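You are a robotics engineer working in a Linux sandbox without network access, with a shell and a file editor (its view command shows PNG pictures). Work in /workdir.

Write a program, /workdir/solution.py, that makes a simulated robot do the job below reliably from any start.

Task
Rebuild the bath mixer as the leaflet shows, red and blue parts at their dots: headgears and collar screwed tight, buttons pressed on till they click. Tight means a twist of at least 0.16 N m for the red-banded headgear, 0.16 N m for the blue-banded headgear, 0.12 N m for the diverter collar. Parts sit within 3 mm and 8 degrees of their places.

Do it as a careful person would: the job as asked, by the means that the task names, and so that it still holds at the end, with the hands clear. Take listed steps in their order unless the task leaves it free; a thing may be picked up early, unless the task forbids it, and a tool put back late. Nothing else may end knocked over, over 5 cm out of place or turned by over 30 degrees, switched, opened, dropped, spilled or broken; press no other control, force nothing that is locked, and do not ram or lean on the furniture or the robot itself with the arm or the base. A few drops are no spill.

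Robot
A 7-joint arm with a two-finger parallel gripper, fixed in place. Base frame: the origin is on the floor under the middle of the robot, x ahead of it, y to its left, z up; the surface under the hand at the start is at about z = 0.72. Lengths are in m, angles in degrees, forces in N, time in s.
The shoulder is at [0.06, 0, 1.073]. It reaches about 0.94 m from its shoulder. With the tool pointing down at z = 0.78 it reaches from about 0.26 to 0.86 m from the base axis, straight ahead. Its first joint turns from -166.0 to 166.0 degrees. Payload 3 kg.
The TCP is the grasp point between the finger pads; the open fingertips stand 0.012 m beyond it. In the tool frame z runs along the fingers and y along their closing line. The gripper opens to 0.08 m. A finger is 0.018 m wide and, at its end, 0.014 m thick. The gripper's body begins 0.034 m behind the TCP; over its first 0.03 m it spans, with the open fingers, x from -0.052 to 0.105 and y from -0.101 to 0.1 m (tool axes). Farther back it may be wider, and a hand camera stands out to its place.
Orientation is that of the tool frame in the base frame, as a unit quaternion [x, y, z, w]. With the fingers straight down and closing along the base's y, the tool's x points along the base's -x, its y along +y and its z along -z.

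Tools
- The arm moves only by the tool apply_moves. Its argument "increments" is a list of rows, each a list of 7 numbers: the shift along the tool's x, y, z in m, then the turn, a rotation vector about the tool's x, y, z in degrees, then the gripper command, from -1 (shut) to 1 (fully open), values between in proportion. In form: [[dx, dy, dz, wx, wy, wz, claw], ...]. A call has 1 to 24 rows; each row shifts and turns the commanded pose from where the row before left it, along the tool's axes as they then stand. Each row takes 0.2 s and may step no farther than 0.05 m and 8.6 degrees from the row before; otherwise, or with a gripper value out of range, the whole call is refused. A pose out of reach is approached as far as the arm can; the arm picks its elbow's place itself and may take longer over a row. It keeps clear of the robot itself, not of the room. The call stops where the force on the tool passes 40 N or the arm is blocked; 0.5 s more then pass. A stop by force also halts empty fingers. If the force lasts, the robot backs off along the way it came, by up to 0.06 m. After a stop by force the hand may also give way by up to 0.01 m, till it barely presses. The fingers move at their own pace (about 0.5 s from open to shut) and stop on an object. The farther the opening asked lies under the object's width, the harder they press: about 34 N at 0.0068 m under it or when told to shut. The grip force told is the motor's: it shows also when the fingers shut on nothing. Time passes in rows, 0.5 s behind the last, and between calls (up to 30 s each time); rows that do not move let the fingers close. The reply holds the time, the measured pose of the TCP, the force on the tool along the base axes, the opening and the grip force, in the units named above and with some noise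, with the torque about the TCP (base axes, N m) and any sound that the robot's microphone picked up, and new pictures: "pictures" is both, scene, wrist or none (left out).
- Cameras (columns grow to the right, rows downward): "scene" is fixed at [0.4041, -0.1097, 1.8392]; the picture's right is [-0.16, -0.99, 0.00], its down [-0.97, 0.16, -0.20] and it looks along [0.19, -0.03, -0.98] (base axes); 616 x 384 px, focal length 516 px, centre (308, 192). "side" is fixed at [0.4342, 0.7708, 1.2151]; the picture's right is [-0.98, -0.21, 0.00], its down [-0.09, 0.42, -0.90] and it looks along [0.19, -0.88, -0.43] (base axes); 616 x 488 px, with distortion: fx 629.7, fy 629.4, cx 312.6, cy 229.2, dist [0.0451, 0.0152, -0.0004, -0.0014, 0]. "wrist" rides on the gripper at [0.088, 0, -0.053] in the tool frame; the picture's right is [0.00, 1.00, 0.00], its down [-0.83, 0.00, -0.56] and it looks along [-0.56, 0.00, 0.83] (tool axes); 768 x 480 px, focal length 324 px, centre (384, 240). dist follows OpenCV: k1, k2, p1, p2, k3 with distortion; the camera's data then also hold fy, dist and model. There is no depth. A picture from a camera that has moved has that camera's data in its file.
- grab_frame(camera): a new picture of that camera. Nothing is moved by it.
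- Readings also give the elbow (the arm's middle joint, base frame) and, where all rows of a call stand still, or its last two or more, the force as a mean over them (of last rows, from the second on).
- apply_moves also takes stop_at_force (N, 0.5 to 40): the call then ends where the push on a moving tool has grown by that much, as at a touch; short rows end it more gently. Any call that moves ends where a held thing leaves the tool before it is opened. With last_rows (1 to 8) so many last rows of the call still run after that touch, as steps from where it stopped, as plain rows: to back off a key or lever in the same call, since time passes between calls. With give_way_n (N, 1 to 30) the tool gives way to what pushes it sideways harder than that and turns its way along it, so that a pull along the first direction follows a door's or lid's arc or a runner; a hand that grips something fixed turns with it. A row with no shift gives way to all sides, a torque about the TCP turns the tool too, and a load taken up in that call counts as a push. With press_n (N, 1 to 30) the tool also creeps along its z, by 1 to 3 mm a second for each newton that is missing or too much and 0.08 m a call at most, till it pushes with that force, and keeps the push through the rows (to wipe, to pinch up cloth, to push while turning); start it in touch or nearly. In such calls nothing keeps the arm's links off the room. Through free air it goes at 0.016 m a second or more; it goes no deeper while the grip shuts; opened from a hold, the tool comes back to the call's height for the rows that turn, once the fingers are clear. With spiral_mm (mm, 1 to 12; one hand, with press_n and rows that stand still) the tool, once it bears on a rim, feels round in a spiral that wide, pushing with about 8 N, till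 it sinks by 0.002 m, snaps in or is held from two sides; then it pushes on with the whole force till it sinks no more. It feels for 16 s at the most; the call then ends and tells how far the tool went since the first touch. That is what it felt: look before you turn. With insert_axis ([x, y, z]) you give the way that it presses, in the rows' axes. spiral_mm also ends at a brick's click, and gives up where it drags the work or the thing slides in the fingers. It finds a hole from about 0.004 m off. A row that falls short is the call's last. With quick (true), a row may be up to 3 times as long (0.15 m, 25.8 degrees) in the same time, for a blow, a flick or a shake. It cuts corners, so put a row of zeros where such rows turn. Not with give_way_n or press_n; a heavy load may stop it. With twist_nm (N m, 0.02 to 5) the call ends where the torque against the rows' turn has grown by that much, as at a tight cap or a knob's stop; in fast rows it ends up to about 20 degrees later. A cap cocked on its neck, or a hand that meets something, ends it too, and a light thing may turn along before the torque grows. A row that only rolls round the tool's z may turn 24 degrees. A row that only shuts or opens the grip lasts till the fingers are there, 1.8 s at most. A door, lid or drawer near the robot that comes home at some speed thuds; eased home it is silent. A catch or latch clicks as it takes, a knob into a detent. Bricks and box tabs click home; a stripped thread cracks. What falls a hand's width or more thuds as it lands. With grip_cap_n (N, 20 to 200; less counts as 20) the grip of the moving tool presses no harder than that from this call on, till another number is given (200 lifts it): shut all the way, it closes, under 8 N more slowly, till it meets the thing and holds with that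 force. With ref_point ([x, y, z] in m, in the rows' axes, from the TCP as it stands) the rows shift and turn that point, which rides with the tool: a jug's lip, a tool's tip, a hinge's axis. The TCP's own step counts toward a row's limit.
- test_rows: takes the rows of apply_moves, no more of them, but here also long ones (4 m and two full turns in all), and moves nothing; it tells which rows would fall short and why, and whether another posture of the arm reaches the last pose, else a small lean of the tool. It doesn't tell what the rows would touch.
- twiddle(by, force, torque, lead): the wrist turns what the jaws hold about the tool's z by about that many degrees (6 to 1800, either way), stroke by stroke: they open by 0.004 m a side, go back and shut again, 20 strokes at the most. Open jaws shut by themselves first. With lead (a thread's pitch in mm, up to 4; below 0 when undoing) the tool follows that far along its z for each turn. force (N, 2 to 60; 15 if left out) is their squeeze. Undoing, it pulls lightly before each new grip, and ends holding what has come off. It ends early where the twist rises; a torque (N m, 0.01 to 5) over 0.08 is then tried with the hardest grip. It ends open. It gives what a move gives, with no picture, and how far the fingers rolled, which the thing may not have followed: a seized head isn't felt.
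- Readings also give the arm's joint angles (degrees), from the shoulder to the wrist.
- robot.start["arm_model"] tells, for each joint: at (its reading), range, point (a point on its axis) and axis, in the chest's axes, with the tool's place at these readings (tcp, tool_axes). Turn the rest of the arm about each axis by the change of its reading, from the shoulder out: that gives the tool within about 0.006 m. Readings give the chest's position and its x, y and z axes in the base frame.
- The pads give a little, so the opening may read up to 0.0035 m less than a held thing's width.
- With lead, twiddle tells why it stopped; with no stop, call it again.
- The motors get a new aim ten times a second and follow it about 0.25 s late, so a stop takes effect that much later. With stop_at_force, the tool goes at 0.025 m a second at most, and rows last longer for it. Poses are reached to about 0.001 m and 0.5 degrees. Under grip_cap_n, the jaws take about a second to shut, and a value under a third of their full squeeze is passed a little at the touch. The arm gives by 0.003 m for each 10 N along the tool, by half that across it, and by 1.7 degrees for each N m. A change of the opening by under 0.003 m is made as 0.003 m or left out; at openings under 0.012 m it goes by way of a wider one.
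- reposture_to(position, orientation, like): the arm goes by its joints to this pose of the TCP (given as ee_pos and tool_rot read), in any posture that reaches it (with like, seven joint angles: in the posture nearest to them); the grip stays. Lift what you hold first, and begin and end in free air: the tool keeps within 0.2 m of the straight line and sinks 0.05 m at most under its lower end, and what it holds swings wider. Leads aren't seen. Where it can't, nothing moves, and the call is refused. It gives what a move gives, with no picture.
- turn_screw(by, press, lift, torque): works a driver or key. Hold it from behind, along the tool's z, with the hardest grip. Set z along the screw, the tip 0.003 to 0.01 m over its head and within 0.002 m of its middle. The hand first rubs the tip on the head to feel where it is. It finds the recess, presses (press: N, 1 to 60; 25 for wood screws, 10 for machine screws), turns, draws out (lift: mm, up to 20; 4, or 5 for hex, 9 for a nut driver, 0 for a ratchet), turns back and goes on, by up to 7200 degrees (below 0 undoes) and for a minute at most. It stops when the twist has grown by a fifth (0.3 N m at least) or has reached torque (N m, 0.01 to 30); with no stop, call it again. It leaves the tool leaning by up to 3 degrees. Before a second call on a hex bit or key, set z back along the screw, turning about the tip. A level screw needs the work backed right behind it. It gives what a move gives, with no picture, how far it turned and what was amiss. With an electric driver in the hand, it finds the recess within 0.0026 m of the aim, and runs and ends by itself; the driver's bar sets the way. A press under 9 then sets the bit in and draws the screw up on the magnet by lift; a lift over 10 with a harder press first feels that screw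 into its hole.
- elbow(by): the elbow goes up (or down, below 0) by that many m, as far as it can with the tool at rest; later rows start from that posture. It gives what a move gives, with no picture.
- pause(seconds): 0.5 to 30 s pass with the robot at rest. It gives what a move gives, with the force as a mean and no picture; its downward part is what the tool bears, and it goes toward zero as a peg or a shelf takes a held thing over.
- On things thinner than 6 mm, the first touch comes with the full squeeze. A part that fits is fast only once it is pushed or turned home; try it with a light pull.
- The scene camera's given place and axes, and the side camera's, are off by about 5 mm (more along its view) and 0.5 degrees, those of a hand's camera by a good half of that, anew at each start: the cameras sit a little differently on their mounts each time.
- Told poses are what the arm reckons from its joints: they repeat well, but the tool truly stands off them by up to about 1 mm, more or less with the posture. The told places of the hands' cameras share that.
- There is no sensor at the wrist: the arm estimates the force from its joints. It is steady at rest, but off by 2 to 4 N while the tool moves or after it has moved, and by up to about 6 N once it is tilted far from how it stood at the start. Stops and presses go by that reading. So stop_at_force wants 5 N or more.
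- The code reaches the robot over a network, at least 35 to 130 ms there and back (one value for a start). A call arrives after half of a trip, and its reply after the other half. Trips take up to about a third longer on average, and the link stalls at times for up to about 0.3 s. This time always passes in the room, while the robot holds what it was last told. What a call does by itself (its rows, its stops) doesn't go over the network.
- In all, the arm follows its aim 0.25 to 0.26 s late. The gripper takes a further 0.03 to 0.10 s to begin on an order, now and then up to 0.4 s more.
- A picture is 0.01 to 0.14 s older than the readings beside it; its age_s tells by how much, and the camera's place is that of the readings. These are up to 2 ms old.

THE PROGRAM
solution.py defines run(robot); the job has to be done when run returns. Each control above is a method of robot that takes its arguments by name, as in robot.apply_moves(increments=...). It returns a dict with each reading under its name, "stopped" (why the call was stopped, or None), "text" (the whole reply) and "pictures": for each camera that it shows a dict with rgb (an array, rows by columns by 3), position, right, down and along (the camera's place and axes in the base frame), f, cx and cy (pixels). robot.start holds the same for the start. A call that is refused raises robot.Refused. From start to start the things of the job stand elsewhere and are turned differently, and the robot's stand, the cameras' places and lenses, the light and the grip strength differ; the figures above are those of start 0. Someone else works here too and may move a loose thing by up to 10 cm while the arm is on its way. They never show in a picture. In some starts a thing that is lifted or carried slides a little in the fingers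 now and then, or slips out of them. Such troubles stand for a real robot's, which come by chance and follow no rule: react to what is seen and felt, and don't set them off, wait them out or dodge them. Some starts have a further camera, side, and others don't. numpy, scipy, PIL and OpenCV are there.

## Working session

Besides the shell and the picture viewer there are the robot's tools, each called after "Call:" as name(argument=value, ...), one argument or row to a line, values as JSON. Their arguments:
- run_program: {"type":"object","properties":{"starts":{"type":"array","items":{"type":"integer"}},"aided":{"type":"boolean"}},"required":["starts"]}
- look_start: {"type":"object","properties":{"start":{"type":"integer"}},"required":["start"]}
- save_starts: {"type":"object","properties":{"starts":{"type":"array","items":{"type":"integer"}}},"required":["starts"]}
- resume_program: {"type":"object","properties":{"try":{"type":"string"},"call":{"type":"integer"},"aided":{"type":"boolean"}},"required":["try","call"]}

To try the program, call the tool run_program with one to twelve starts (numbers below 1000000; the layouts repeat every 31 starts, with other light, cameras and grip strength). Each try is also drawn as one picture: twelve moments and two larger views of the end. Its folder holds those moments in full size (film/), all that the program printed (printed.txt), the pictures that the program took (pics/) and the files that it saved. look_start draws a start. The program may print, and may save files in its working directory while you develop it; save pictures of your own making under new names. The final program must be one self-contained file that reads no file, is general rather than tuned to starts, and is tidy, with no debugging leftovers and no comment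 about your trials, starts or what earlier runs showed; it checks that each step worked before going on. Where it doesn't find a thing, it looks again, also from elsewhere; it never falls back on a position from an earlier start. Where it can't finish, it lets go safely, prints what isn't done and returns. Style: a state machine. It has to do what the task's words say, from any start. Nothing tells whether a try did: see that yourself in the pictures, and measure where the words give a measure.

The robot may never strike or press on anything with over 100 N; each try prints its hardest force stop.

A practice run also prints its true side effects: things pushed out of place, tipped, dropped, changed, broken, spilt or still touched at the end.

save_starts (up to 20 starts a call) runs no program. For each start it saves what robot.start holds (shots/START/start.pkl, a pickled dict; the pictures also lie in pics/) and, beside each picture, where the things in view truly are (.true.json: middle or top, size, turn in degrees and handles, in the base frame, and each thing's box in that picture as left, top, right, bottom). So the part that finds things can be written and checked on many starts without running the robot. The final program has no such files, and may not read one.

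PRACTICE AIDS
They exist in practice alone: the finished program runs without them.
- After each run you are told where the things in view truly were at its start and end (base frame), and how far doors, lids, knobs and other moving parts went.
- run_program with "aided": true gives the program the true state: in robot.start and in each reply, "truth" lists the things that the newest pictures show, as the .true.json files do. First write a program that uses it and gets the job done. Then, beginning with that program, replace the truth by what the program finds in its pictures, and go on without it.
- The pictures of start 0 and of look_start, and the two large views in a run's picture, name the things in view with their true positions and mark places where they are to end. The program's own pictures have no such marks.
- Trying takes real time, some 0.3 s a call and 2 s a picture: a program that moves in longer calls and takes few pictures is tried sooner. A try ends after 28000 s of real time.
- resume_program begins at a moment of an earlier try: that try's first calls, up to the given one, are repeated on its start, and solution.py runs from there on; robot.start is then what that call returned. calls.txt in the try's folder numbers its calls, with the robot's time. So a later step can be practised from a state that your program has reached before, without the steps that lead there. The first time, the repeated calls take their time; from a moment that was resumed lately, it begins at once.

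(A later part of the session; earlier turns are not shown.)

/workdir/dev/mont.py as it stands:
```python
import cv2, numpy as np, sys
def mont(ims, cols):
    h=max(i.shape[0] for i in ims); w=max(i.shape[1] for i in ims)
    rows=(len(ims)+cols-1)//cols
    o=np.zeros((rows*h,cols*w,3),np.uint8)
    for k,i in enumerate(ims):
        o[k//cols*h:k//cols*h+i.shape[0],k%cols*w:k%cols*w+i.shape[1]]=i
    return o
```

```bash
cd /workdir && cat src/e_find.py src/f_arm.py
```

```text
# ---------------------------------------------------------------- finding the body

def dots_in(picture, colour, level):
    """The middles of the patches of this colour that have a dot's size and roundness at that level."""
    outlines, _ = cv2.findContours(picture.paints[colour], cv2.RETR_EXTERNAL, cv2.CHAIN_APPROX_NONE)
    for outline in outlines:
        if len(outline) >= 12:
            flat = (picture.on_level(outline[:, 0], level)[:, :2] / MM).astype(np.float32)
            moments = cv2.moments(flat)
            radius = np.sqrt(moments["m00"] / np.pi)
            if 6.5 < radius < 11.5 and cv2.minEnclosingCircle(flat)[1] < 1.25 * radius:
                yield np.array([moments["m10"] / moments["m00"] * MM, moments["m01"] / moments["m00"] * MM, level])


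def body_candidates(picture):
    """The poses of the body that the pairs of a red and a blue dot in the picture suggest."""
    level = TABLE + DOT_PLACES["red"][2]
    for red in dots_in(picture, "red", level):
        for blue in dots_in(picture, "blue", level):
            if abs(gap(red, blue) - 2 * TAP_PITCH) < 0.009:
                turn = turned("z", bearing(red - blue) - 90)
                yield Pose((red + blue) / 2 - turn.apply((DOT_PLACES["red"] + DOT_PLACES["blue"]) / 2), turn)


def calibrate(pictures, body):
    """Finds the camera's mount error and the body's pose from pictures taken all round the body."""
    sightings = []
    for picture in pictures:
        for colour, own in DOT_PLACES.items():
            dot = body.apply(own)
            sightings += [(picture, own, picture.project(seen)) for seen in dots_in(picture, colour, dot[2])
                          if gap(seen, dot) < 0.025]

    def posed(x):
        for picture in pictures:
            picture.set_mount(x[:6] * MOUNT_DOUBT)
        return Pose(body.place + x[6:9] * [0.02, 0.02, 0.001], turned("z", 5 * x[9]) * body.turn)

    def errors(x):
        now = posed(x)
        return np.r_[np.ravel([picture.project(now.apply(own)) - pixel for picture, own, pixel in sightings]), x]

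    x = least_squares(errors, np.zeros(10), loss="soft_l1").x
    mount, rough = x[:6] * MOUNT_DOUBT, posed(x)
    return mount, refine(pictures, BODY, rough.at(TABLE), [0.01, 0.01, 0.001, 0, 0, 3], reaches=(4, 3, 2, 1.5), mount=mount)


# ---------------------------------------------------------------- finding trays and parts

def trays_in(picture):
    """The green areas in the picture: their poses, and whether each shows a whole tray."""
    mask = cv2.morphologyEx(picture.paints["green"], cv2.MORPH_OPEN, np.ones((3, 3), np.uint8))
    for outline in cv2.findContours(mask, cv2.RETR_EXTERNAL, cv2.CHAIN_APPROX_SIMPLE)[0]:
        flat = (picture.on_level(outline[:, 0], TABLE + TRAY_RIM)[:, :2] / MM).astype(np.float32)
        if len(flat) > 3 and 8e3 < cv2.contourArea(flat) < 8e4:
            middle, size, angle = cv2.minAreaRect(flat)
            place = at_height(np.array(middle) * MM, TABLE)
            yaw = bearing(place) + wrap(angle - bearing(place), 90)
            if size[0] != size[1]:
                yaw = bearing(place) + wrap(angle + 90 * (size[0] > size[1]) - bearing(place), 180)
            yield Pose(place, turned("z", yaw)), bool(np.abs(np.sort(size) * MM - TRAY_SIZE).max() < 0.008)


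def spot(picture, part, level, turns, screens=()):
    """The likeliest poses of the part, with their scores, if it rests at that level turned in one of these ways."""
    tile, spread = 0.018, lattice([0.011, 0.011, 0], 1.5 * MM)
    rows, columns = np.nonzero(picture.paints[part.paint][::2, ::2])
    pixels = np.stack([columns, rows], 1) * 2
    floor = picture.on_level(pixels, level + MM)
    near = np.linalg.norm(floor - picture.eye, axis=1) < 0.45
    pixels = pixels[near][picture.sees(floor[near], screens)]
    found = []
    for turn in turns:
        mark = turn.apply(part.paint_at * UP)
        points = picture.on_level(pixels, level - lowest(part, turn) + mark[2]) - mark
        cells, counts = np.unique(np.round(points[:, :2] / tile), axis=0, return_counts=True)
        cells = cells[counts >= 4]
        for block in np.unique(cells // 4, axis=0):
            places = np.array([at_height(cell * tile, points[0, 2]) for cell in cells[(cells // 4 == block).all(1)]])
            shifts = places[:, None] - places.mean(0) + spread
            start = Pose(places.mean(0), turn)
            scores = part.model.match(picture, start, shifts.reshape(-1, 3), broad=True)
            if scores is not None:
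                found += [(row.max(), start.shifted(own[row.argmax()])) for row, own in zip(scores.reshape(len(places), -1), shifts)]
    found = [hit for hit in distinct(found, part)[:8] if part.model.in_sight(picture, hit[1], screens) > 0.6]
    return distinct([sharpen([picture], part, pose, screens) for _, pose in found[:4]], part)


def sharpen(pictures, part, pose, screens=()):
    """The best match close to a rough pose; a handle or a lying part is also turned a little."""
    middle = middle_of(part, pose)
    hits = []
    for angle in (0, -3, 3, -6, 6) if part.kind == "handle" or 30 < pose.lean < 150 else (0,):
        turn = turned("z", angle)
        start = Pose(middle + turn.apply(pose.place - middle), turn * pose.turn)
        hits.append(best_shift(pictures, part.model, start, lattice([0.002, 0.002, 0], 0.5 * MM), screens))
    return max(hits, key=lambda hit: hit[0])


def pin_down(pictures, part, pose, screens):
    """The score and the exact pose of an upright part near a rough pose, from pictures of several sides."""
    _, pose = best_shift(pictures, part.model, pose, lattice([0.009, 0.009, 0.009], 1.5 * MM), screens, broad=True)
    _, pose = sharpen(pictures, part, pose, screens)
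    pose = refine(pictures, part.model, pose, [2 * MM, 2 * MM, 2 * MM, 0, 0, 3 * (part.kind == "handle")], screens)
    return part.model.score(pictures, pose, screens), pose


def watch(picture, part, held):
    """The score and the pose, in the tool's axes, of a carried part that may have slid down in the fingers."""
    tool, slides = picture.tool, np.arange(-1, 15, 0.25) * MM
    scores = part.model.match(picture, tool.times(held), np.outer(slides, tool.axis))
    if scores is None:
        return -1.0, held
    best = np.argmax(scores + 0.06 * (np.abs(slides) < 0.6 * MM))
    if abs(slides[best]) < 0.6 * MM:
        return scores[best], held
    pose = tool.times(held.shifted(slides[best] * UP))
    pose = refine([picture], part.model, pose, [0.1 * MM, 0.1 * MM, 2 * MM, 0, 4, 0], axes=tool.turn)
    return part.model.score([picture], pose), tool.inverse().times(pose)


def upright_turns(part):
    return [turned("z", angle) for angle in range(0, 90 if part.kind == "handle" else 1, 15)]


def survey(picture, parts, screens=()):
    """Looks for parts that stand in a tray. The plainest come first, and no two are seen in the same spot."""
    order = ["headgear", "ring", "piston", "collar", "shroud", "handle", "jumper", "button"]
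    screens, found = list(screens), {}
    for part in sorted(parts, key=lambda part: order.index(part.kind)):
        level = TABLE + (RING_POST if part.kind == "ring" else TRAY_FLOOR)
        found[part] = [pose for score, pose in spot(picture, part, level, upright_turns(part), screens)
                       if score > 0.28 and not any(overlap(part, pose, other, poses[0]) for other, poses in found.items() if poses)]
        if found[part]:
            screens += part.model.placed(found[part][0])
    return found


def overlap(part, pose, other, other_pose):
    return gap(middle_of(part, pose), middle_of(other, other_pose)) < 0.8 * (part.lathe.radius + other.lathe.radius)


def lowest(part, turn):
    """The height of the part's lowest point over its foot's middle, when it is turned so."""
    upright = turn.apply(UP)[2]
    return float((part.lathe.section @ [-np.sqrt(max(1 - upright ** 2, 0)), upright]).min())


def middle_of(part, pose):
    return pose.apply(part.lathe.height / 2 * UP)


def distinct(hits, part):
    """The hits from the best down, one for each spot."""
    kept = []
    for score, pose in sorted(hits, key=lambda hit: -hit[0])[:60]:
        if all(gap(middle_of(part, pose), middle_of(part, other)) > 0.012 for _, other in kept):
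            kept.append((score, pose))
    return kept


# ---------------------------------------------------------------- the arm

SHOULDER = np.array([0.06, 0.0, 0.0])
REACH = 0.785
WIDE = 0.08
YAW_RANGE = (-105, 190)


class Dropped(Exception):
    """The held part has left the fingers."""


class Blocked(Exception):
    """A move through what should be free air was stopped."""


def pointing_down(place, yaw):
    """The tool with its fingers down. At yaw 0 they close along y, and the camera is on the robot's side."""
    return Pose(place, turned("z", yaw) * turned("y", 180))


def azimuth(place):
    return bearing(place - SHOULDER)


def wrist_angle(tool):
    """The tool's yaw from the outward direction, counted the way that the wrist winds."""
    middle = sum(YAW_RANGE) / 2
    return middle + wrap(tool.yaw - azimuth(tool.place) - middle)


def within_reach(place):
    return at_height(SHOULDER + heading(azimuth(place)) * min(gap(place, SHOULDER), REACH), place[2])


def path(start, goal, stride):
    """Poses on the straight way to the goal."""
    swing = wrist_angle(goal) + azimuth(goal.place) - wrist_angle(start) - azimuth(start.place)
    rest = (start.turn.inv() * turned("z", -swing) * goal.turn).as_rotvec()
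    way = goal.place - start.place
    count = int(max(np.linalg.norm(way) / stride, (abs(swing) + np.degrees(np.linalg.norm(rest))) / 8)) + 1
    return [Pose(start.place + share * way, turned("z", share * swing) * start.turn * Rotation.from_rotvec(share * rest))
            for share in np.arange(1, count + 1) / count]


class Arm:
    """Moves the tool to poses in the base frame, and keeps track of the commanded pose."""

    def __init__(self, robot):
        self.robot = robot
        self.reply = robot.start
        self.aim = self.tool
        self.opening = WIDE
        self.mount = np.zeros(6)
        self.clicked = False

    @property
    def tool(self):
        return tool_pose(self.reply)

    @property
    def width(self):
        return self.reply["width"]

    def follow(self, poses, **options):
        """Steps through the poses; tells whether it came to the last without a stop."""
        for first in range(0, len(poses), 24):
            rows, aim = [], self.aim
            for pose in poses[first:first + 24]:
                step, aim = aim.inverse().times(pose), pose
                rows.append([*step.place, *step.turn.as_rotvec(degrees=True), 2 * self.opening / WIDE - 1])
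            self.reply = self.robot.apply_moves(increments=np.round(rows, 7).tolist(), **options)
            self.clicked |= any(word in str(self.reply.get("heard")) for word in ("snap", "click"))
            self.aim = self.tool if self.reply["stopped"] else aim
            if "left the tool" in str(self.reply["stopped"]):
                raise Dropped
            if self.reply["stopped"]:
                return False
        return True

    def move(self, goal, stride=0.035):
        """Moves through free air. The readings then take the drift out of the commanded pose."""
        if not self.follow(path(self.aim, goal, stride)):
            raise Blocked
        miss = self.aim.inverse().times(self.tool)
        self.aim = self.aim.times(Pose(0.4 * miss.place, Rotation.from_rotvec(0.4 * miss.turn.as_rotvec())))

    def roll(self, angle):
        """Turns the tool about its own axis; anticlockwise, seen from above, for an angle above 0."""
        shares = np.linspace(0, 1, int(abs(angle) / 20) + 2)[1:]
        if not self.follow([self.aim.spun(-share * angle) for share in shares]):
            raise Blocked

    def settle(self, goal):
        """Brings the measured pose onto a goal that is close by."""
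        for _ in range(3):
            shift, turn = goal.place - self.tool.place, goal.turn * self.tool.turn.inv()
            if np.linalg.norm(shift) < 0.25 * MM and np.degrees(turn.magnitude()) < 0.3:
                return
            if not self.follow(path(self.aim, Pose(self.aim.place + shift, turn * self.aim.turn), 0.002)):
                raise Blocked

    def feel(self, shift, stride=0.004, force=10):
        """Moves straight till it touches something; tells whether it came all the way."""
        start, goal = self.aim, self.aim.shifted(shift)
        if self.follow(path(start, goal, stride), stop_at_force=force):
            return True
        way = unit(shift)
        self.aim = start.shifted(way * ((self.tool.place - start.place) @ way))
        return False

    def rise(self, z):
        if self.aim.place[2] < z - MM:
            self.move(self.aim.at(z), 0.02)

    def grip(self, opening):
        self.opening = min(opening, WIDE)
        self.follow([self.aim] * 2)

    def look(self):
        self.follow([self.aim], pictures="wrist")
        return Picture(self.reply, self.mount)


# ---------------------------------------------------------------- what stands on the table

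class Bench:
    """Where the body, the trays and the parts were last seen."""

    def __init__(self):
        self.body = None
        self.trays = {}
        self.homes = {}
        self.parts = leaflet_parts()

    @property
    def fitted(self):
        return [part for part in self.parts if part.fitted]

    @property
    def top(self):
        """The height of the tallest thing."""
        return TABLE + max([NECK.height] + [part.seat + part.lathe.height for part in self.fitted])

    def seat(self, part):
        return self.body.times(Pose([0, part.side * TAP_PITCH, part.seat]))

    def stack(self, side):
        """One model of a tap or the neck with the parts that are on it, about the foot of its axis."""
        return Model(TAP if side else NECK, *[piece for part in self.fitted if part.side == side
                                              for piece in part.model.placed(Pose(part.seat * UP))])

    def mixer(self):
        """One model of the body with all the parts that are on it."""
        return Model(*BODY.pieces, *[piece for part in self.fitted
                                     for piece in part.model.placed(Pose([0, part.side * TAP_PITCH, part.seat]))])

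    def tray_under(self, place):
        for side, tray in self.trays.items():
            if np.all(np.abs(tray.undo(place)[:2]) < TRAY_SIZE / 2):
                return side
        return None

    def floor(self, place):
        if BOARD.distance(self.body.undo(at_height(place, TABLE + MM))) < 0:
            return TABLE + BOARD.high[2]
        return TABLE + (0 if self.tray_under(place) is None else TRAY_FLOOR)

    def solids(self, but=()):
        """The mixer and the loose parts, each piece with its pose."""
        loose = [part for part in self.parts if part.pose is not None and not part.fitted and part not in but]
        return [*self.mixer().placed(self.body), *[(box, self.body) for box in (BOARD, *PIPES)],
                *[piece for part in loose for piece in part.model.placed(part.pose)]]

    def screens(self, place, but=()):
        """The solids that may hide something at that place."""
        return [(solid, pose) for solid, pose in self.solids(but) if isinstance(solid, Box) or gap(pose.place, place) < 0.1]

    def obstacles(self, place, but=()):
        """Points on everything that the hand could meet at that place. The leaflet stands behind the cold tray."""
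        solids = self.solids(but) + [(wall, tray) for wall in TRAY_WALLS for tray in self.trays.values()]
        solids += [(BEHIND_TRAY, home) for side, home in self.homes.items() if side < 0]
        cloud = np.vstack([pose.apply(solid.cloud) for solid, pose in solids])
        return cloud[np.hypot(*(cloud - place)[:, :2].T) < 0.15]


def clearance(tool, boxes, cloud):
    local = tool.undo(cloud)
    return min(box.distance(local).min(initial=1.0) for box in boxes)


def best_tool_pose(choices, boxes, cloud, preferred=0.0):
    """The choice that leaves the hand most room with the wrist nearest to the preferred angle, and that room."""
    rated = [(clearance(tool, boxes, cloud), tool) for tool in choices if YAW_RANGE[0] <= wrist_angle(tool) <= YAW_RANGE[1]]
    room, tool = max(rated, key=lambda each: min(each[0], 0.008) - 2e-5 * abs(wrist_angle(each[1]) - preferred))
    return tool, room


def tool_poses(part, pose, held):
    """The poses of the tool that hold the part so at that pose, all round its axis."""
    return [pose.spun(angle).times(held.inverse()) for angle in range(0, 360, part.period)]
```

```bash
cd /workdir && cat src/g_job.py dev/z_dev.py dev/lib.py dev/v.py
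```

```text
# ---------------------------------------------------------------- the job

class State(Enum):
    FIND_BODY = auto()
    MEASURE_BODY = auto()
    NEXT_PART = auto()
    SURVEY = auto()
    MEASURE = auto()
    PULL_TRAY = auto()
    PICK = auto()
    CARRY = auto()
    INSERT = auto()
    SCREW = auto()
    TIGHTEN = auto()
    PRESS = auto()
    CHECK = auto()
    PUT_DOWN = auto()
    RETURN_TRAYS = auto()
    GIVE_UP = auto()
    PARK = auto()
    DONE = auto()


OVERVIEW = 0.92
CLEAR = 0.805
PATIENCE = 10
PLAY = 0.008
OFFSETS = [ZERO, ZERO] + [size * MM * heading(angle) for size in (0.8, 1.6) for angle in (0, 180, 60, 240, 120, 300)]


class Job:
    """The state machine: each state is a method that returns the next state."""

    def __init__(self, robot):
        self.arm = Arm(robot)
        self.bench = Bench()
        self.part = None            # the part in work
        self.leads = []             # the poses where it may be
        self.held = None            # its pose in the tool's axes while it is carried
        self.goal = None            # where it is to sit, as seen from close by
        self.calibrated = False
        self.visits = Counter()

    def run(self):
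        state = State.FIND_BODY
        while state is not State.DONE:
            self.visits[state] += 1
            state = self.step(State.GIVE_UP if self.visits[state] > PATIENCE else state)

    def step(self, state):
        try:
            return getattr(self, state.name.lower())()
        except Dropped:
            print(f"The {self.part.name} slipped out of the fingers.")
            self.held = self.part.pose = None
            self.arm.grip(0.05)
            return State.SURVEY

    # ------------------------------------------------------------ getting about

    def travel(self, goal):
        """Goes to the goal by way of a height where neither the hand nor what it holds meets anything."""
        arm = self.arm
        if self.held is None and gap(arm.aim.place, goal.place) < 0.01 and arm.aim.place[2] > CLEAR:
            if self.has_room(path(arm.aim, goal, 0.02)):
                return arm.move(goal)
        hang = FINGERTIPS if self.held is None else max(self.held.place[2], FINGERTIPS)
        level = max(self.bench.top + hang + 0.012, goal.place[2])
        arm.rise(level)
        arm.move(goal.at(level))
        if level > goal.place[2] + MM:
            arm.move(goal, 0.02)

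    def has_room(self, tools):
        cloud, boxes = self.bench.obstacles(tools[0].place), HAND + finger_boxes(self.arm.opening)
        return all(clearance(tool, boxes, cloud) > 0.01 for tool in tools)

    def look_from(self, place, yaw):
        self.travel(pointing_down(within_reach(place), yaw))
        return self.arm.look()

    def look_round(self, place, z, angles=(-85, 85)):
        """Pictures of a place from several sides, from as low and as far apart as leaves the hand room."""
        place = within_reach(at_height(place, z))
        for share, lift in product((1, 0.7, 0.45, 0.2), np.arange(0, 0.07, 0.01)):
            views = [pointing_down(place + lift * UP, azimuth(place) + share * angle) for angle in angles]
            if self.has_room([views[0], *path(views[0], views[-1], 1)]):
                break
        if wrist_angle(self.arm.aim) > 0:
            views.reverse()
        self.travel(views[0])
        pictures = [self.arm.look()]
        for view in views[1:]:
            self.arm.roll(wrist_angle(view) - wrist_angle(self.arm.aim))
            pictures.append(self.arm.look())
        return pictures

    def reach_for(self, tool, opening):
        """Opens the hand above that pose and feels its way down to it; tells whether it got there untouched."""
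        self.arm.opening = opening
        above = max(tool.place[2] + 0.03, CLEAR + 0.005)
        self.travel(tool.shifted(tool.axis * (above - tool.place[2]) / tool.axis[2]))
        if not self.arm.feel(tool.place - self.arm.tool.place):
            return False
        self.arm.settle(tool)
        return True

    def let_go(self, opening):
        """Opens the hand and draws it back along the fingers."""
        self.held = None
        self.arm.grip(opening)
        self.arm.move(self.arm.aim.shifted(-0.03 * self.arm.aim.axis), 0.008)

    # ------------------------------------------------------------ the body

    def find_body(self):
        for radius, angle in ((0.5, 0), (0.42, 30), (0.6, -30)):
            for direction in (20, -15, 55, -50, 90):
                picture = self.look_from(SHOULDER + radius * heading(direction) + 1.0 * UP, direction + angle)
                for self.bench.body in body_candidates(picture):
                    return State.MEASURE_BODY
        return State.GIVE_UP

    def measure_body(self):
        """Measures the body from all round. The first time, this also tells how the camera sits on the hand."""
        body = self.bench.body
        pictures = [self.look_from(body.apply([-0.03, 0, 0.25]), body.yaw)]
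        body = min(body_candidates(pictures[0]), key=lambda seen: gap(seen.place, body.place), default=None)
        if body is None:
            return State.FIND_BODY
        self.bench.body = body
        if self.calibrated:
            pictures += self.look_round(body.place, OVERVIEW, (-50, 50))
            body = refine(pictures, self.bench.mixer(), body.at(TABLE), [0.005, 0.005, 0.001, 0, 0, 2], reaches=(4, 3, 2, 1.5))
        else:
            pictures += self.look_round(body.place, TABLE + 0.14, (-80, -30, 30, 80))
            for side in (1, -1):
                pictures += self.look_round(body.apply([0, side * TAP_PITCH, 0]), TABLE + 0.13, (-60, 60))
            self.arm.mount, body = calibrate(pictures, body)
        if self.bench.mixer().score(pictures, body) < (0.35 if self.calibrated else 0.55):
            return State.MEASURE_BODY
        self.bench.body, self.calibrated = body, True
        return State.NEXT_PART if self.held is None else State.CARRY

    # ------------------------------------------------------------ finding the next part

    def next_part(self):
        part = next((part for part in self.bench.parts if not part.fitted), None)
        if part is not self.part:
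            self.visits.clear()
        self.part = part
        return State.RETURN_TRAYS if part is None else State.SURVEY

    def look_at_tray(self, side):
        """A picture of the whole tray, which also updates the tray's pose; None if there is no such picture."""
        tray = self.bench.trays.get(side) or self.bench.body.times(Pose([-0.04, side * 0.29, 0]))
        for height, angle in ((0, 0), (0, 0), (0.05, 0), (0.1, 25), (0.1, -25)):
            picture = self.look_from(at_height(tray.apply([-0.035, 0, 0]), OVERVIEW + height), tray.yaw + angle)
            seen, whole = min(trays_in(picture), key=lambda each: gap(each[0].place, tray.place), default=(tray, False))
            if gap(seen.place, tray.place) < 0.2:
                tray = seen if whole else Pose(seen.place, tray.turn)
                if whole:
                    self.bench.trays[side] = tray
                    self.bench.homes.setdefault(side, tray)
                    return picture
        return None

    def survey(self):
        """Looks over the part's tray, and notes where each of its parts stands now."""
        self.arm.opening = WIDE
        picture = self.look_at_tray(self.part.tray)
        if picture is None:
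            return State.GIVE_UP
        loose = [part for part in self.bench.parts if part.tray == self.part.tray and not part.fitted]
        found = survey(picture, loose, self.bench.screens(picture.tool.place, loose))
        for part, poses in found.items():
            part.pose = poses[0] if poses else part.pose
        self.leads = found[self.part]
        return State.MEASURE

    def measure(self):
        """Takes a close look from two sides at the best lead."""
        if not self.leads:
            return State.SURVEY
        part = self.part
        part.pose = self.leads.pop(0)
        if gap(part.pose.place, SHOULDER) > REACH and self.bench.tray_under(part.pose.place) is not None:
            return State.PULL_TRAY
        pictures = self.look_round(part.pose.place, max(TABLE + 0.1, part.pose.place[2] + part.lathe.height + 0.035))
        score, pose = pin_down(pictures, part, part.pose, self.bench.screens(part.pose.place, [part]))
        if score < 0.3:
            return State.MEASURE
        part.pose = pose
        return State.PICK

    # ------------------------------------------------------------ the trays

    def drag_tray(self, side, shift):
        """Slides a tray over the table by its near wall."""
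        tray = self.bench.trays[side]
        holds = [tray.apply([0.0015 - TRAY_SIZE[0] / 2, y, 0.021]) for y in (0, 0.02, -0.02, 0.04, -0.04)]
        cloud = np.vstack([pose.apply(solid.cloud) for solid, pose in self.bench.solids()])
        tool, _ = best_tool_pose([pointing_down(place, tray.yaw + angle) for place in holds for angle in (90, -90)],
                                 HAND + finger_boxes(0.022), cloud, 90 * side)
        if self.reach_for(tool, 0.022):
            self.arm.grip(0)
            if 0.001 < self.arm.width < 0.006:
                self.arm.feel(shift, 0.005, force=20)
        self.let_go(0.022)

    def pull_tray(self):
        """Pulls the tray along its own length till its parts are within reach."""
        side = self.bench.tray_under(self.part.pose.place)
        tray = self.bench.trays[side]
        way = -heading(tray.yaw - 2 * side)
        places = [part.pose.place for part in self.bench.parts
                  if part.pose is not None and not part.fitted and self.bench.tray_under(part.pose.place) == side]
        length = 0.02
        while max(gap(place + length * way, SHOULDER) for place in places) > REACH - 0.008 and length < 0.15:
            length += 0.005
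        self.drag_tray(side, length * way)
        self.bench.trays[side] = tray.shifted(length * way)
        return State.SURVEY

    def return_trays(self):
        self.arm.opening = WIDE
        for side, home in self.bench.homes.items():
            if self.look_at_tray(side) and gap(self.bench.trays[side].place, home.place) > 0.012:
                self.drag_tray(side, home.place - self.bench.trays[side].place)
                self.bench.trays[side] = home
                return State.RETURN_TRAYS
        return State.PARK

    # ------------------------------------------------------------ picking and carrying

    def pick(self):
        part, arm = self.part, self.arm
        held = part.in_hand(max(part.tips, self.bench.floor(part.pose.place) + 0.8 * MM - part.pose.place[2]))
        cloud = self.bench.obstacles(part.pose.place, [part])
        for play in (PLAY, PLAY / 2):
            opening = part.width + 2 * play
            boxes = HAND + finger_boxes(opening) + finger_boxes(part.width)
            tool, room = best_tool_pose(tool_poses(part, part.pose, held), boxes, cloud)
            if room > 0.003:
                break
        screens = self.bench.screens(part.pose.place, [part])
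        if not self.reach_for(tool, opening):
            self.let_go(opening)
            return State.SURVEY
        score, _ = best_shift([arm.look()], part.model, part.pose, lattice([0.0015, 0.0015, 0], 0.5 * MM), screens)
        if score > 0.25:
            arm.grip(0)
            picture = arm.look()
            if abs(arm.width - part.width) < 0.003:
                held = picture.tool.inverse().times(part.pose)
                held.place[:2] *= [part.kind != "handle", 0]
                pose = refine([picture], part.model, picture.tool.times(held), [0, 0.5 * MM, MM, 0, 0, 2], screens, axes=picture.tool.turn)
                self.held = picture.tool.inverse().times(pose)
                self.held.place[1] = 0
                if arm.feel(0.025 * UP, force=15):
                    return State.CARRY
        self.let_go(opening)
        return State.SURVEY

    def watch_held(self, picture):
        if self.arm.width < 0.3 * self.part.width:
            raise Dropped
        score, self.held = watch(picture, self.part, self.held)
        return score

    def carry(self):
        """Brings the part over its seat, and looks at both from there."""
        part, bench = self.part, self.bench
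        seat = bench.seat(part)
        tool, _ = best_tool_pose(tool_poses(part, seat, self.held), HAND + finger_boxes(part.width + 2 * PLAY),
                                 bench.obstacles(seat.place, [part]), 40 if part.twist else 0)
        spin = tool.times(self.held).turn
        self.travel(Pose(at_height(seat.place, bench.top + 0.012), spin).times(self.held.inverse()))
        picture = self.arm.look()
        if self.watch_held(picture) < 0.08:
            return State.PUT_DOWN
        screens = part.model.placed(picture.tool.times(self.held)) + [(box, bench.body) for box in PIPES]
        body = refine([picture], bench.mixer(), bench.body, [MM, MM, 0, 0, 0, 0.5], screens)
        if bench.mixer().score([picture], body, screens) < 0.25 or gap(body.place, bench.body.place) > 0.003:
            return State.MEASURE_BODY
        self.goal = Pose(body.apply([0, part.side * TAP_PITCH, part.seat]), spin)
        return State.INSERT

    # ------------------------------------------------------------ fitting

    def foot(self):
        """The height of the held part's foot over the body's."""
        return self.arm.tool.apply(self.held.place)[2] - self.bench.body.place[2]

    def holding_at(self, foot):
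        """The tool's pose that has the held part on its goal's axis, with its foot at that height."""
        return self.goal.at(self.bench.body.place[2] + foot).times(self.held.inverse())

    def insert(self):
        """Lines the part up close above its seat and lowers it. Where it catches, it tries a little to each side."""
        part, arm, bench = self.part, self.arm, self.bench
        stack = bench.stack(part.side)
        hover = max(pose.place[2] + lathe.height for lathe, pose in stack.pieces) + 0.005
        arm.feel(self.holding_at(hover).place - arm.tool.place)
        picture = arm.look()
        if self.watch_held(picture) < 0.08:
            return State.PUT_DOWN
        axis = refine([picture], stack, Pose(at_height(self.goal.place, bench.body.place[2]), bench.body.turn),
                      [0.7 * MM, 0.7 * MM, 0, 0, 0, 0], part.model.placed(picture.tool.times(self.held)), (2, 1.5))
        self.goal = Pose(at_height(axis.place, self.goal.place[2]), self.goal.turn)
        arm.settle(self.holding_at(hover))
        arm.clicked, lined_up = False, arm.aim
        for offset in OFFSETS:
            arm.follow(path(arm.aim, lined_up.shifted(offset).at(arm.aim.place[2]), MM))
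            arm.feel((part.rest - (0.3 if part.kind in ("ring", "shroud") else 3) * MM - self.foot()) * UP, 0.002)
            arm.follow([arm.aim.at(max(arm.aim.place[2], arm.tool.place[2]))])
            if self.foot() < (part.rest + part.catch) / 2:
                break
            arm.follow([arm.aim.shifted(0.003 * UP)])
        else:
            arm.feel((hover - self.foot()) * UP)
            return State.PUT_DOWN
        if part.twist:
            return State.SCREW
        self.let_go(part.width + 2 * PLAY)
        return State.PRESS if part.kind == "button" and not arm.clicked else State.CHECK

    def take_at(self, foot, tips, wrist):
        """Lets go of the screwed part, turns the wrist to that angle and takes the part again."""
        arm = self.arm
        arm.grip(2 * self.part.lathe.radius + 0.008)
        arm.roll(wrist - wrist_angle(arm.aim))
        place = at_height(self.goal.place, self.bench.body.place[2] + foot + tips + FINGERTIPS)
        arm.settle(pointing_down(place, arm.tool.yaw))
        arm.grip(0)

    def screw(self):
        """Runs the part down its thread to just short of its seat."""
        part, self.held = self.part, None
        for foot in np.linspace(part.rest, part.seat, 6)[:5]:
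            self.take_at(foot - 0.3 * MM, part.tips, 100)
            self.arm.roll(-200)
        return State.TIGHTEN

    def tighten(self):
        """Turns on slowly, a headgear by its hexagon, till the twist has stopped two strokes in a row."""
        part, arm = self.part, self.arm
        stops = 0
        for _ in range(16):
            wrist = wrist_angle(arm.aim)
            self.take_at(part.seat, 0.016 if part.kind == "headgear" else part.tips, wrist + 120 * (wrist < -30))
            free = arm.follow([arm.aim.spun(angle) for angle in np.linspace(0, 24 if stops else 60, 25)[1:]], twist_nm=part.twist)
            stops = 0 if free else stops + 1
            if stops == 2:
                break
        self.let_go(2 * part.lathe.radius + 0.008)
        return State.CHECK if stops == 2 else State.GIVE_UP

    def press(self):
        """Presses the button home with the shut fingertips."""
        arm = self.arm
        arm.grip(0)
        top = self.goal.place[2] + self.part.lathe.height
        arm.feel(at_height(self.goal.place, top + FINGERTIPS + 0.008) - arm.tool.place)
        arm.feel(-0.024 * UP, 0.0015, force=28)
        arm.move(arm.aim.shifted(0.03 * UP), 0.01)
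        return State.CHECK

    def check(self):
        """Looks from two sides whether the part sits in its place."""
        part, bench = self.part, self.bench
        self.arm.opening, part.pose = WIDE, bench.seat(part)
        pictures = self.look_round(part.pose.place, part.pose.place[2] + part.lathe.height + 0.035)
        bench.body = refine(pictures, bench.mixer(), bench.body, [MM, MM, 0, 0, 0, 0.3], part.model.placed(part.pose))
        seat = bench.seat(part)
        score, pose = pin_down(pictures, part, seat, self.bench.screens(seat.place, [part]))
        if score < 0.25:
            part.pose = None
            return State.SURVEY
        part.pose = pose
        if gap(pose.place, seat.place) > 0.002 or abs(pose.place[2] - seat.place[2]) > 0.0015:
            return State.PICK
        part.fitted = True
        print(f"The {part.name} is fitted.")
        return State.NEXT_PART

    def put_down(self):
        return State.GIVE_UP

    # ------------------------------------------------------------ the end

    def give_up(self):
        self.let_go(WIDE)
        return State.PARK

    def park(self):
        self.arm.rise(OVERVIEW + 0.03)
        missing = [part.name for part in self.bench.parts if not part.fitted]
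        print("Not done: " + ", ".join(missing) + "." if missing else "The mixer is rebuilt.")
        return State.DONE


def run(robot):
    Job(robot).run()


# ================================================================ development harness (not in the final program)
import pickle as _pickle, time as _time, traceback as _tb
np.set_printoptions(suppress=True, precision=1, linewidth=200)
_LOG, _OUT, _JOB = [], [], []
def _say(*a): _OUT.append(' '.join(str(x) for x in a))
def _mm(v): return np.round(np.asarray(v) * 1000, 1)
def _wrap(owner, name, after):
    old = getattr(owner, name) if not isinstance(owner, dict) else owner[name]
    def new(*a, **k):
        r = old(*a, **k); after(r, *a, **k); return r
    if isinstance(owner, dict): owner[name] = new
    else: setattr(owner, name, new)
def _truth(key, near):
    c = [t for t in _JOB[0].truth if key in t['name']]
    return min(c, key=lambda t: gap(t['centre'], near)) if c else None
def _vs(part, pose):
    t = _truth(part.kind, pose.place)
    return '' if t is None else f"err {_mm(middle_of(part, pose) - t['centre'])} tilt {t['tilt']} yaw {t['yaw']}"
def _look(pic, arm):
    j = _JOB[0]; j.truth = arm.reply.get('truth', [])
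    shot = arm.reply['pictures']['wrist']
    _LOG.append(dict(tag=f"{len(_LOG)}_{j.state}_{j.part.name if j.part else ''}", pic=dict(shot, rgb=cv2.imencode('.png', np.asarray(shot['rgb']))[1]), mount=arm.mount.copy(),
                     last={k: v for k, v in arm.reply.items() if k != 'pictures'}, held=None if j.held is None else (j.held.place, j.held.turn.as_quat()),
                     body=None if j.bench.body is None else (j.bench.body.place, j.bench.body.yaw),
                     trays={k: (t.place, t.yaw) for k, t in j.bench.trays.items()},
                     parts=[(p.fitted, None if p.pose is None else (p.pose.place, p.pose.turn.as_quat())) for p in j.bench.parts]))
_wrap(Arm, 'look', _look)
def _follow(r, arm, poses, **k):
    l = arm.reply
    if l['stopped'] or l.get('heard'):
        j = _JOB[0]
        _say('    stop', str(l['stopped'])[8:42], l.get('heard') or '', 'F', l['wrist_force'], 'T', l['torque'][2], f'wrist {wrist_angle(arm.tool):.0f} w', _mm(arm.width), 'z', l['ee_pos'][2], '' if j.held is None else f'foot {_mm(j.foot())}')
_wrap(Arm, 'follow', _follow)
_wrap(globals(), 'pin_down', lambda r, pics, part, pose, *a, **k: _say('    pin', f'#{len(_LOG) - 1} {r[0]:.2f}', 'moved', _mm(r[1].place - pose.place), 'z', _mm(r[1].place[2] - TABLE), f'lean {r[1].lean:.1f} yaw {r[1].yaw - pose.yaw:.1f}', _vs(part, r[1])))
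_wrap(globals(), 'best_tool_pose', lambda r, *a, **k: _say('    tool', f'wrist {wrist_angle(r[0]):.0f} room {r[1] * 1000:.1f}'))
_wrap(Job, 'watch_held', lambda r, j, pic: _say('    held', f'#{len(_LOG) - 1} {r:.2f}', _mm(j.held.place), f'lean {180 - j.held.lean:.1f} w', _mm(j.arm.width), _vs(j.part, pic.tool.times(j.held))))
_wrap(Job, 'take_at', lambda r, j, *a, **k: _say('    take', f'wrist {wrist_angle(j.arm.tool):.0f} w', _mm(j.arm.width), 'F', j.arm.reply['wrist_force']))
_wrap(Arm, 'settle', lambda r, arm, goal: _SET.append(goal.place - arm.tool.place))
_SET = []
_step = Job.step
def _stepped(j, state):
    j.state = state.name
    _say(state.name, j.part.name if j.part else '', 't', j.arm.reply['time_s'])
    r = _step(j, state)
    j.trail.append(state.name)
    if state is State.PICK and j.held is not None: _say('    gripped', _mm(j.held.place), 'w', _mm(j.arm.width), 'g', j.arm.reply['grip_force'])
    if state is State.MEASURE_BODY: _say('    body', _mm(j.bench.body.place), round(j.bench.body.yaw, 1), 'mount', _mm(j.arm.mount))
    if state in (State.CARRY, State.INSERT) and j.goal is not None: _say('    goal-seat', _mm(j.goal.place - j.bench.seat(j.part).place), 'F', j.arm.reply['wrist_force'])
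    return r
Job.step = _stepped
import builtins as _b
def print(*a): _say('>>>', *a)
def run(robot):
    j = Job(robot); j.truth, j.state, j.trail = [], '', []; _JOB[:] = [j]; t0 = _time.time()
    try:
        _HOOK(j); j.run()
    except Exception:
        _say(_tb.format_exc()); _b.print(_tb.format_exc()[-900:])
    _say('settle rms', _mm(np.sqrt(np.mean(np.square(_SET), 0))) if _SET else '', '|', _OUT[-1][-200:])
    open('trace.txt', 'w').write('\n'.join(_OUT) + '\n'); _pickle.dump(_LOG, open('log.pkl', 'wb'))
    _b.print(_OUT[-1][-200:], f"t={j.arm.reply['time_s']} real={_time.time() - t0:.0f} cpu={_time.process_time():.0f}", ' '.join(f'{k}:{n}' for k, n in Counter(j.trail).items() if n != 14 and k not in ('FIND_BODY', 'NEXT_PART', 'PARK')))
def _HOOK(j): pass
import glob, pickle, sys, os, fnmatch, time
sys.path.insert(0, '/workdir/dev')
from mont import mont
for _f in sorted(glob.glob('/workdir/src/*.py')): exec(compile(open(_f).read(), _f, 'exec'))
np.set_printoptions(suppress=True, precision=4, linewidth=200)
RUNS = sorted(os.path.basename(os.path.dirname(p)) for p in glob.glob('/workdir/runs/01[56]_*/log.pkl'))
def log(run):
    return {e['tag']: e for e in pickle.load(open(f'/workdir/runs/{run}/log.pkl', 'rb'))}
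def pic(e, mount=np.zeros(6)):
    return Picture(dict(e['last'], pictures={'wrist': e['pic']}), mount)
def true(e, key, near=None):
    c = [t for t in e['last']['truth'] if key in t['name']]
    near = e['last']['ee_pos'] if near is None else near
    return min(c, key=lambda t: gap(t['centre'], near)) if c else None
def zoom(v, centre, size=0.035, out=400, pts=(), text=''):
    centre = np.array(centre); uv = v.project(centre); h = size * v.focal / ((centre - v.eye) @ v.axes[:, 2]); k = out / 2 / h
    M = np.array([[-k, 0, out / 2 + k * uv[0]], [0, -k, out / 2 + k * uv[1]]])
    im = cv2.warpAffine(np.ascontiguousarray(v.rgb[:, :, ::-1]), M, (out, out), flags=cv2.INTER_CUBIC)
    for P, col in pts:
        if len(P):
            for x in v.project(P) @ M[:, :2].T + M[:, 2]: cv2.circle(im, tuple(int(round(t * 8)) for t in x), 9, col, -1, cv2.LINE_AA, 3)
    cv2.putText(im, text, (3, out - 6), 0, 0.5, (0, 255, 255), 1)
    return im
def newlog(run):
    L = pickle.load(open(f'/workdir/runs/{run}/log.pkl', 'rb'))
    for e in L: e['run'] = run
    return L
def npic(e):
    p = e['pic']
    if p['rgb'].ndim < 3: p = dict(p, rgb=cv2.imdecode(p['rgb'], cv2.IMREAD_COLOR))
    return Picture(dict(e['last'], pictures={'wrist': p}), e['mount'])
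def P(t): return Pose(t[0], Rotation.from_quat(t[1]) if np.size(t[1]) == 4 else turned('z', t[1]))
def bench_of(e):
    b = Bench(); b.body = P(e['body']); b.trays = {k: P(t) for k, t in e['trays'].items()}
    for p, (f, t) in zip(b.parts, e['parts']): p.fitted, p.pose = f, (None if t is None else P(t))
    return b
def part_of(e, b): return next(p for p in b.parts if e['tag'].endswith(p.name))
# v.py RUN n n n ... [-f]: pictures of a harness log; zoomed on the TCP with the held model, or whole (-f)
from lib import *
L=newlog(sys.argv[1]); ims=[]; full='-f' in sys.argv
for n in [int(a) for a in sys.argv[2:] if a.isdigit()]:
    e=L[n]; v=npic(e)
    if full: im=np.ascontiguousarray(v.rgb[:,:,::-1]); cv2.putText(im,e['tag'],(4,470),0,.6,(0,255,255),1); ims.append(im); continue
    b=bench_of(e); p=part_of(e,b); pose=v.tool.times(P(e['held'])) if e['held'] else p.pose
    ims.append(zoom(v,middle_of(p,pose),0.04,out=380,pts=[] if '-n' in sys.argv else [(p.model.contour(v,pose,spacing=.002)[0],(255,0,255))],text=e['tag']))
cv2.imwrite('tmp/m1.png',mont(ims,2 if full else 4))
```

```bash
cd /workdir && ls runs | tail -12 && head -60 runs/019_start13/trace.txt && sed -n 30,70p runs/019_start13/calls.txt | cut -c1-200
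```

```text
016_start26
016_start28
017_start0
018_start0
019_start13
019_start17
019_start22
019_start28
019_start3
019_start4
019_start5
019_start9
FIND_BODY  t 0.0
MEASURE_BODY  t 14.1
    body [523.9 501.5 720.3] 49.1 mount [ 1.7 -0.1  3.1 -2.4  0.8 -1.4]
NEXT_PART  t 38.5
SURVEY diverter piston t 38.5
MEASURE diverter piston t 44.3
    pin #14 0.77 moved [0.5 0.4 0. ] z 4.0 lean 0.0 yaw 0.0 err [0.  0.9 0. ] tilt 0 yaw -45.0
PICK diverter piston t 52.9
    tool wrist -3 room 23.5
    gripped [ 0.1  0.  43.1] w 11.2 g 40.3
CARRY diverter piston t 65.5
    tool wrist 2 room 10.0
    held #17 0.60 [ 0.1  0.  43.1] lean 0.3 w 11.2 err [-0.1  0.5  0.5] tilt 1 yaw -56.0
    goal-seat [0.  0.2 0. ] F [-0.1, 0.6, -2.9]
INSERT diverter piston t 69.7
    held #18 0.46 [ 0.1  0.  43.1] lean 0.3 w 11.2 err [ 0.6 -0.1  0.7] tilt 1 yaw -56.0
    stop in row 9: the force on the tool ch  F [0.7, 0.6, -0.6] T 0.24 wrist 2 w 11.2 z 0.8493 foot 85.9
    stop in row 7: the force on the tool ch  F [-0.3, -0.6, -1.6] T 0.24 wrist 2 w 11.2 z 0.8492 foot 85.8
    stop in row 6: the force on the tool ch  F [0.5, 1.1, -1.4] T 0.23 wrist 2 w 11.2 z 0.849 foot 85.6
    stop in row 6: the force on the tool ch  F [1.2, -0.4, -0.1] T 0.23 wrist 2 w 11.2 z 0.849 foot 85.6
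    stop in row 7: the force on the tool ch  F [3.0, 0.1, -2.7] T 0.16 wrist 2 w 11.2 z 0.849 foot 85.6
    stop in row 6: the force on the tool ch  F [2.1, -0.1, -1.5] T 0.17 wrist 2 w 11.2 z 0.8494 foot 86.0
    stop in row 7: the force on the tool ch  F [3.1, 0.5, -3.0] T 0.25 wrist 2 w 11.2 z 0.8489 foot 85.5
    stop in row 6: the force on the tool ch  F [0.6, 0.1, -1.4] T 0.24 wrist 2 w 11.2 z 0.8493 foot 85.9
    stop in row 6: the force on the tool ch  F [1.6, 0.9, -1.1] T 0.28 wrist 2 w 11.2 z 0.849 foot 85.6
    stop in row 6: the force on the tool ch  F [1.8, 0.3, -0.9] T 0.25 wrist 2 w 11.2 z 0.8491 foot 85.7
    stop in row 6: the force on the tool ch  F [0.1, -1.1, -2.2] T 0.31 wrist 2 w 11.2 z 0.8488 foot 85.4
    stop in row 6: the force on the tool ch  F [-0.4, 0.0, -1.5] T 0.19 wrist 2 w 11.2 z 0.8491 foot 85.7
    stop in row 6: the force on the tool ch  F [0.1, -1.4, -2.4] T 0.16 wrist 2 w 11.2 z 0.8495 foot 86.1
    stop in row 6: the force on the tool ch  F [-1.6, 1.3, -3.5] T 0.17 wrist 2 w 11.2 z 0.8493 foot 85.9
    goal-seat [ 0.3 -0.1  0. ] F [0.3, 0.4, -4.8]
PUT_DOWN diverter piston t 137.6
GIVE_UP diverter piston t 137.6
PARK diverter piston t 140.4
>>> Not done: diverter piston, diverter collar, hot jumper, cold jumper, hot ring, cold ring, hot headgear, cold headgear, hot shroud, cold shroud, hot handle, cold handle, hot button, cold button.
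settle rms [0.1 0.1 0.1] | >>> Not done: diverter piston, diverter collar, hot jumper, cold jumper, hot ring, cold ring, hot headgear, cold headgear, hot shroud, cold shroud, hot handle, cold handle, hot button, cold button.
30 49.7 s apply_moves
31 52.1 s apply_moves
32 52.9 s apply_moves
33 56.0 s apply_moves
34 58.8 s apply_moves
35 59.6 s apply_moves
36 60.4 s apply_moves
37 61.2 s apply_moves
38 62.6 s apply_moves
39 63.5 s apply_moves
40 65.5 s apply_moves
41 67.1 s apply_moves
42 68.9 s apply_moves
43 69.7 s apply_moves
44 70.8 s apply_moves
45 71.6 s apply_moves
46 72.4 s apply_moves
47 73.2 s apply_moves
48 75.6 s apply_moves
49 76.4 s apply_moves
50 77.2 s apply_moves
51 78.0 s apply_moves
52 80.0 s apply_moves
53 80.8 s apply_moves
54 81.5 s apply_moves
55 82.3 s apply_moves
56 84.1 s apply_moves
57 85.0 s apply_moves
58 85.7 s apply_moves
59 86.7 s apply_moves
60 88.5 s apply_moves
61 89.3 s apply_moves
62 90.1 s apply_moves
63 91.1 s apply_moves
64 93.2 s apply_moves
65 94.0 s apply_moves
66 94.8 s apply_moves
67 95.8 s apply_moves
68 97.7 s apply_moves
69 98.5 s apply_moves
70 99.3 s apply_moves
```

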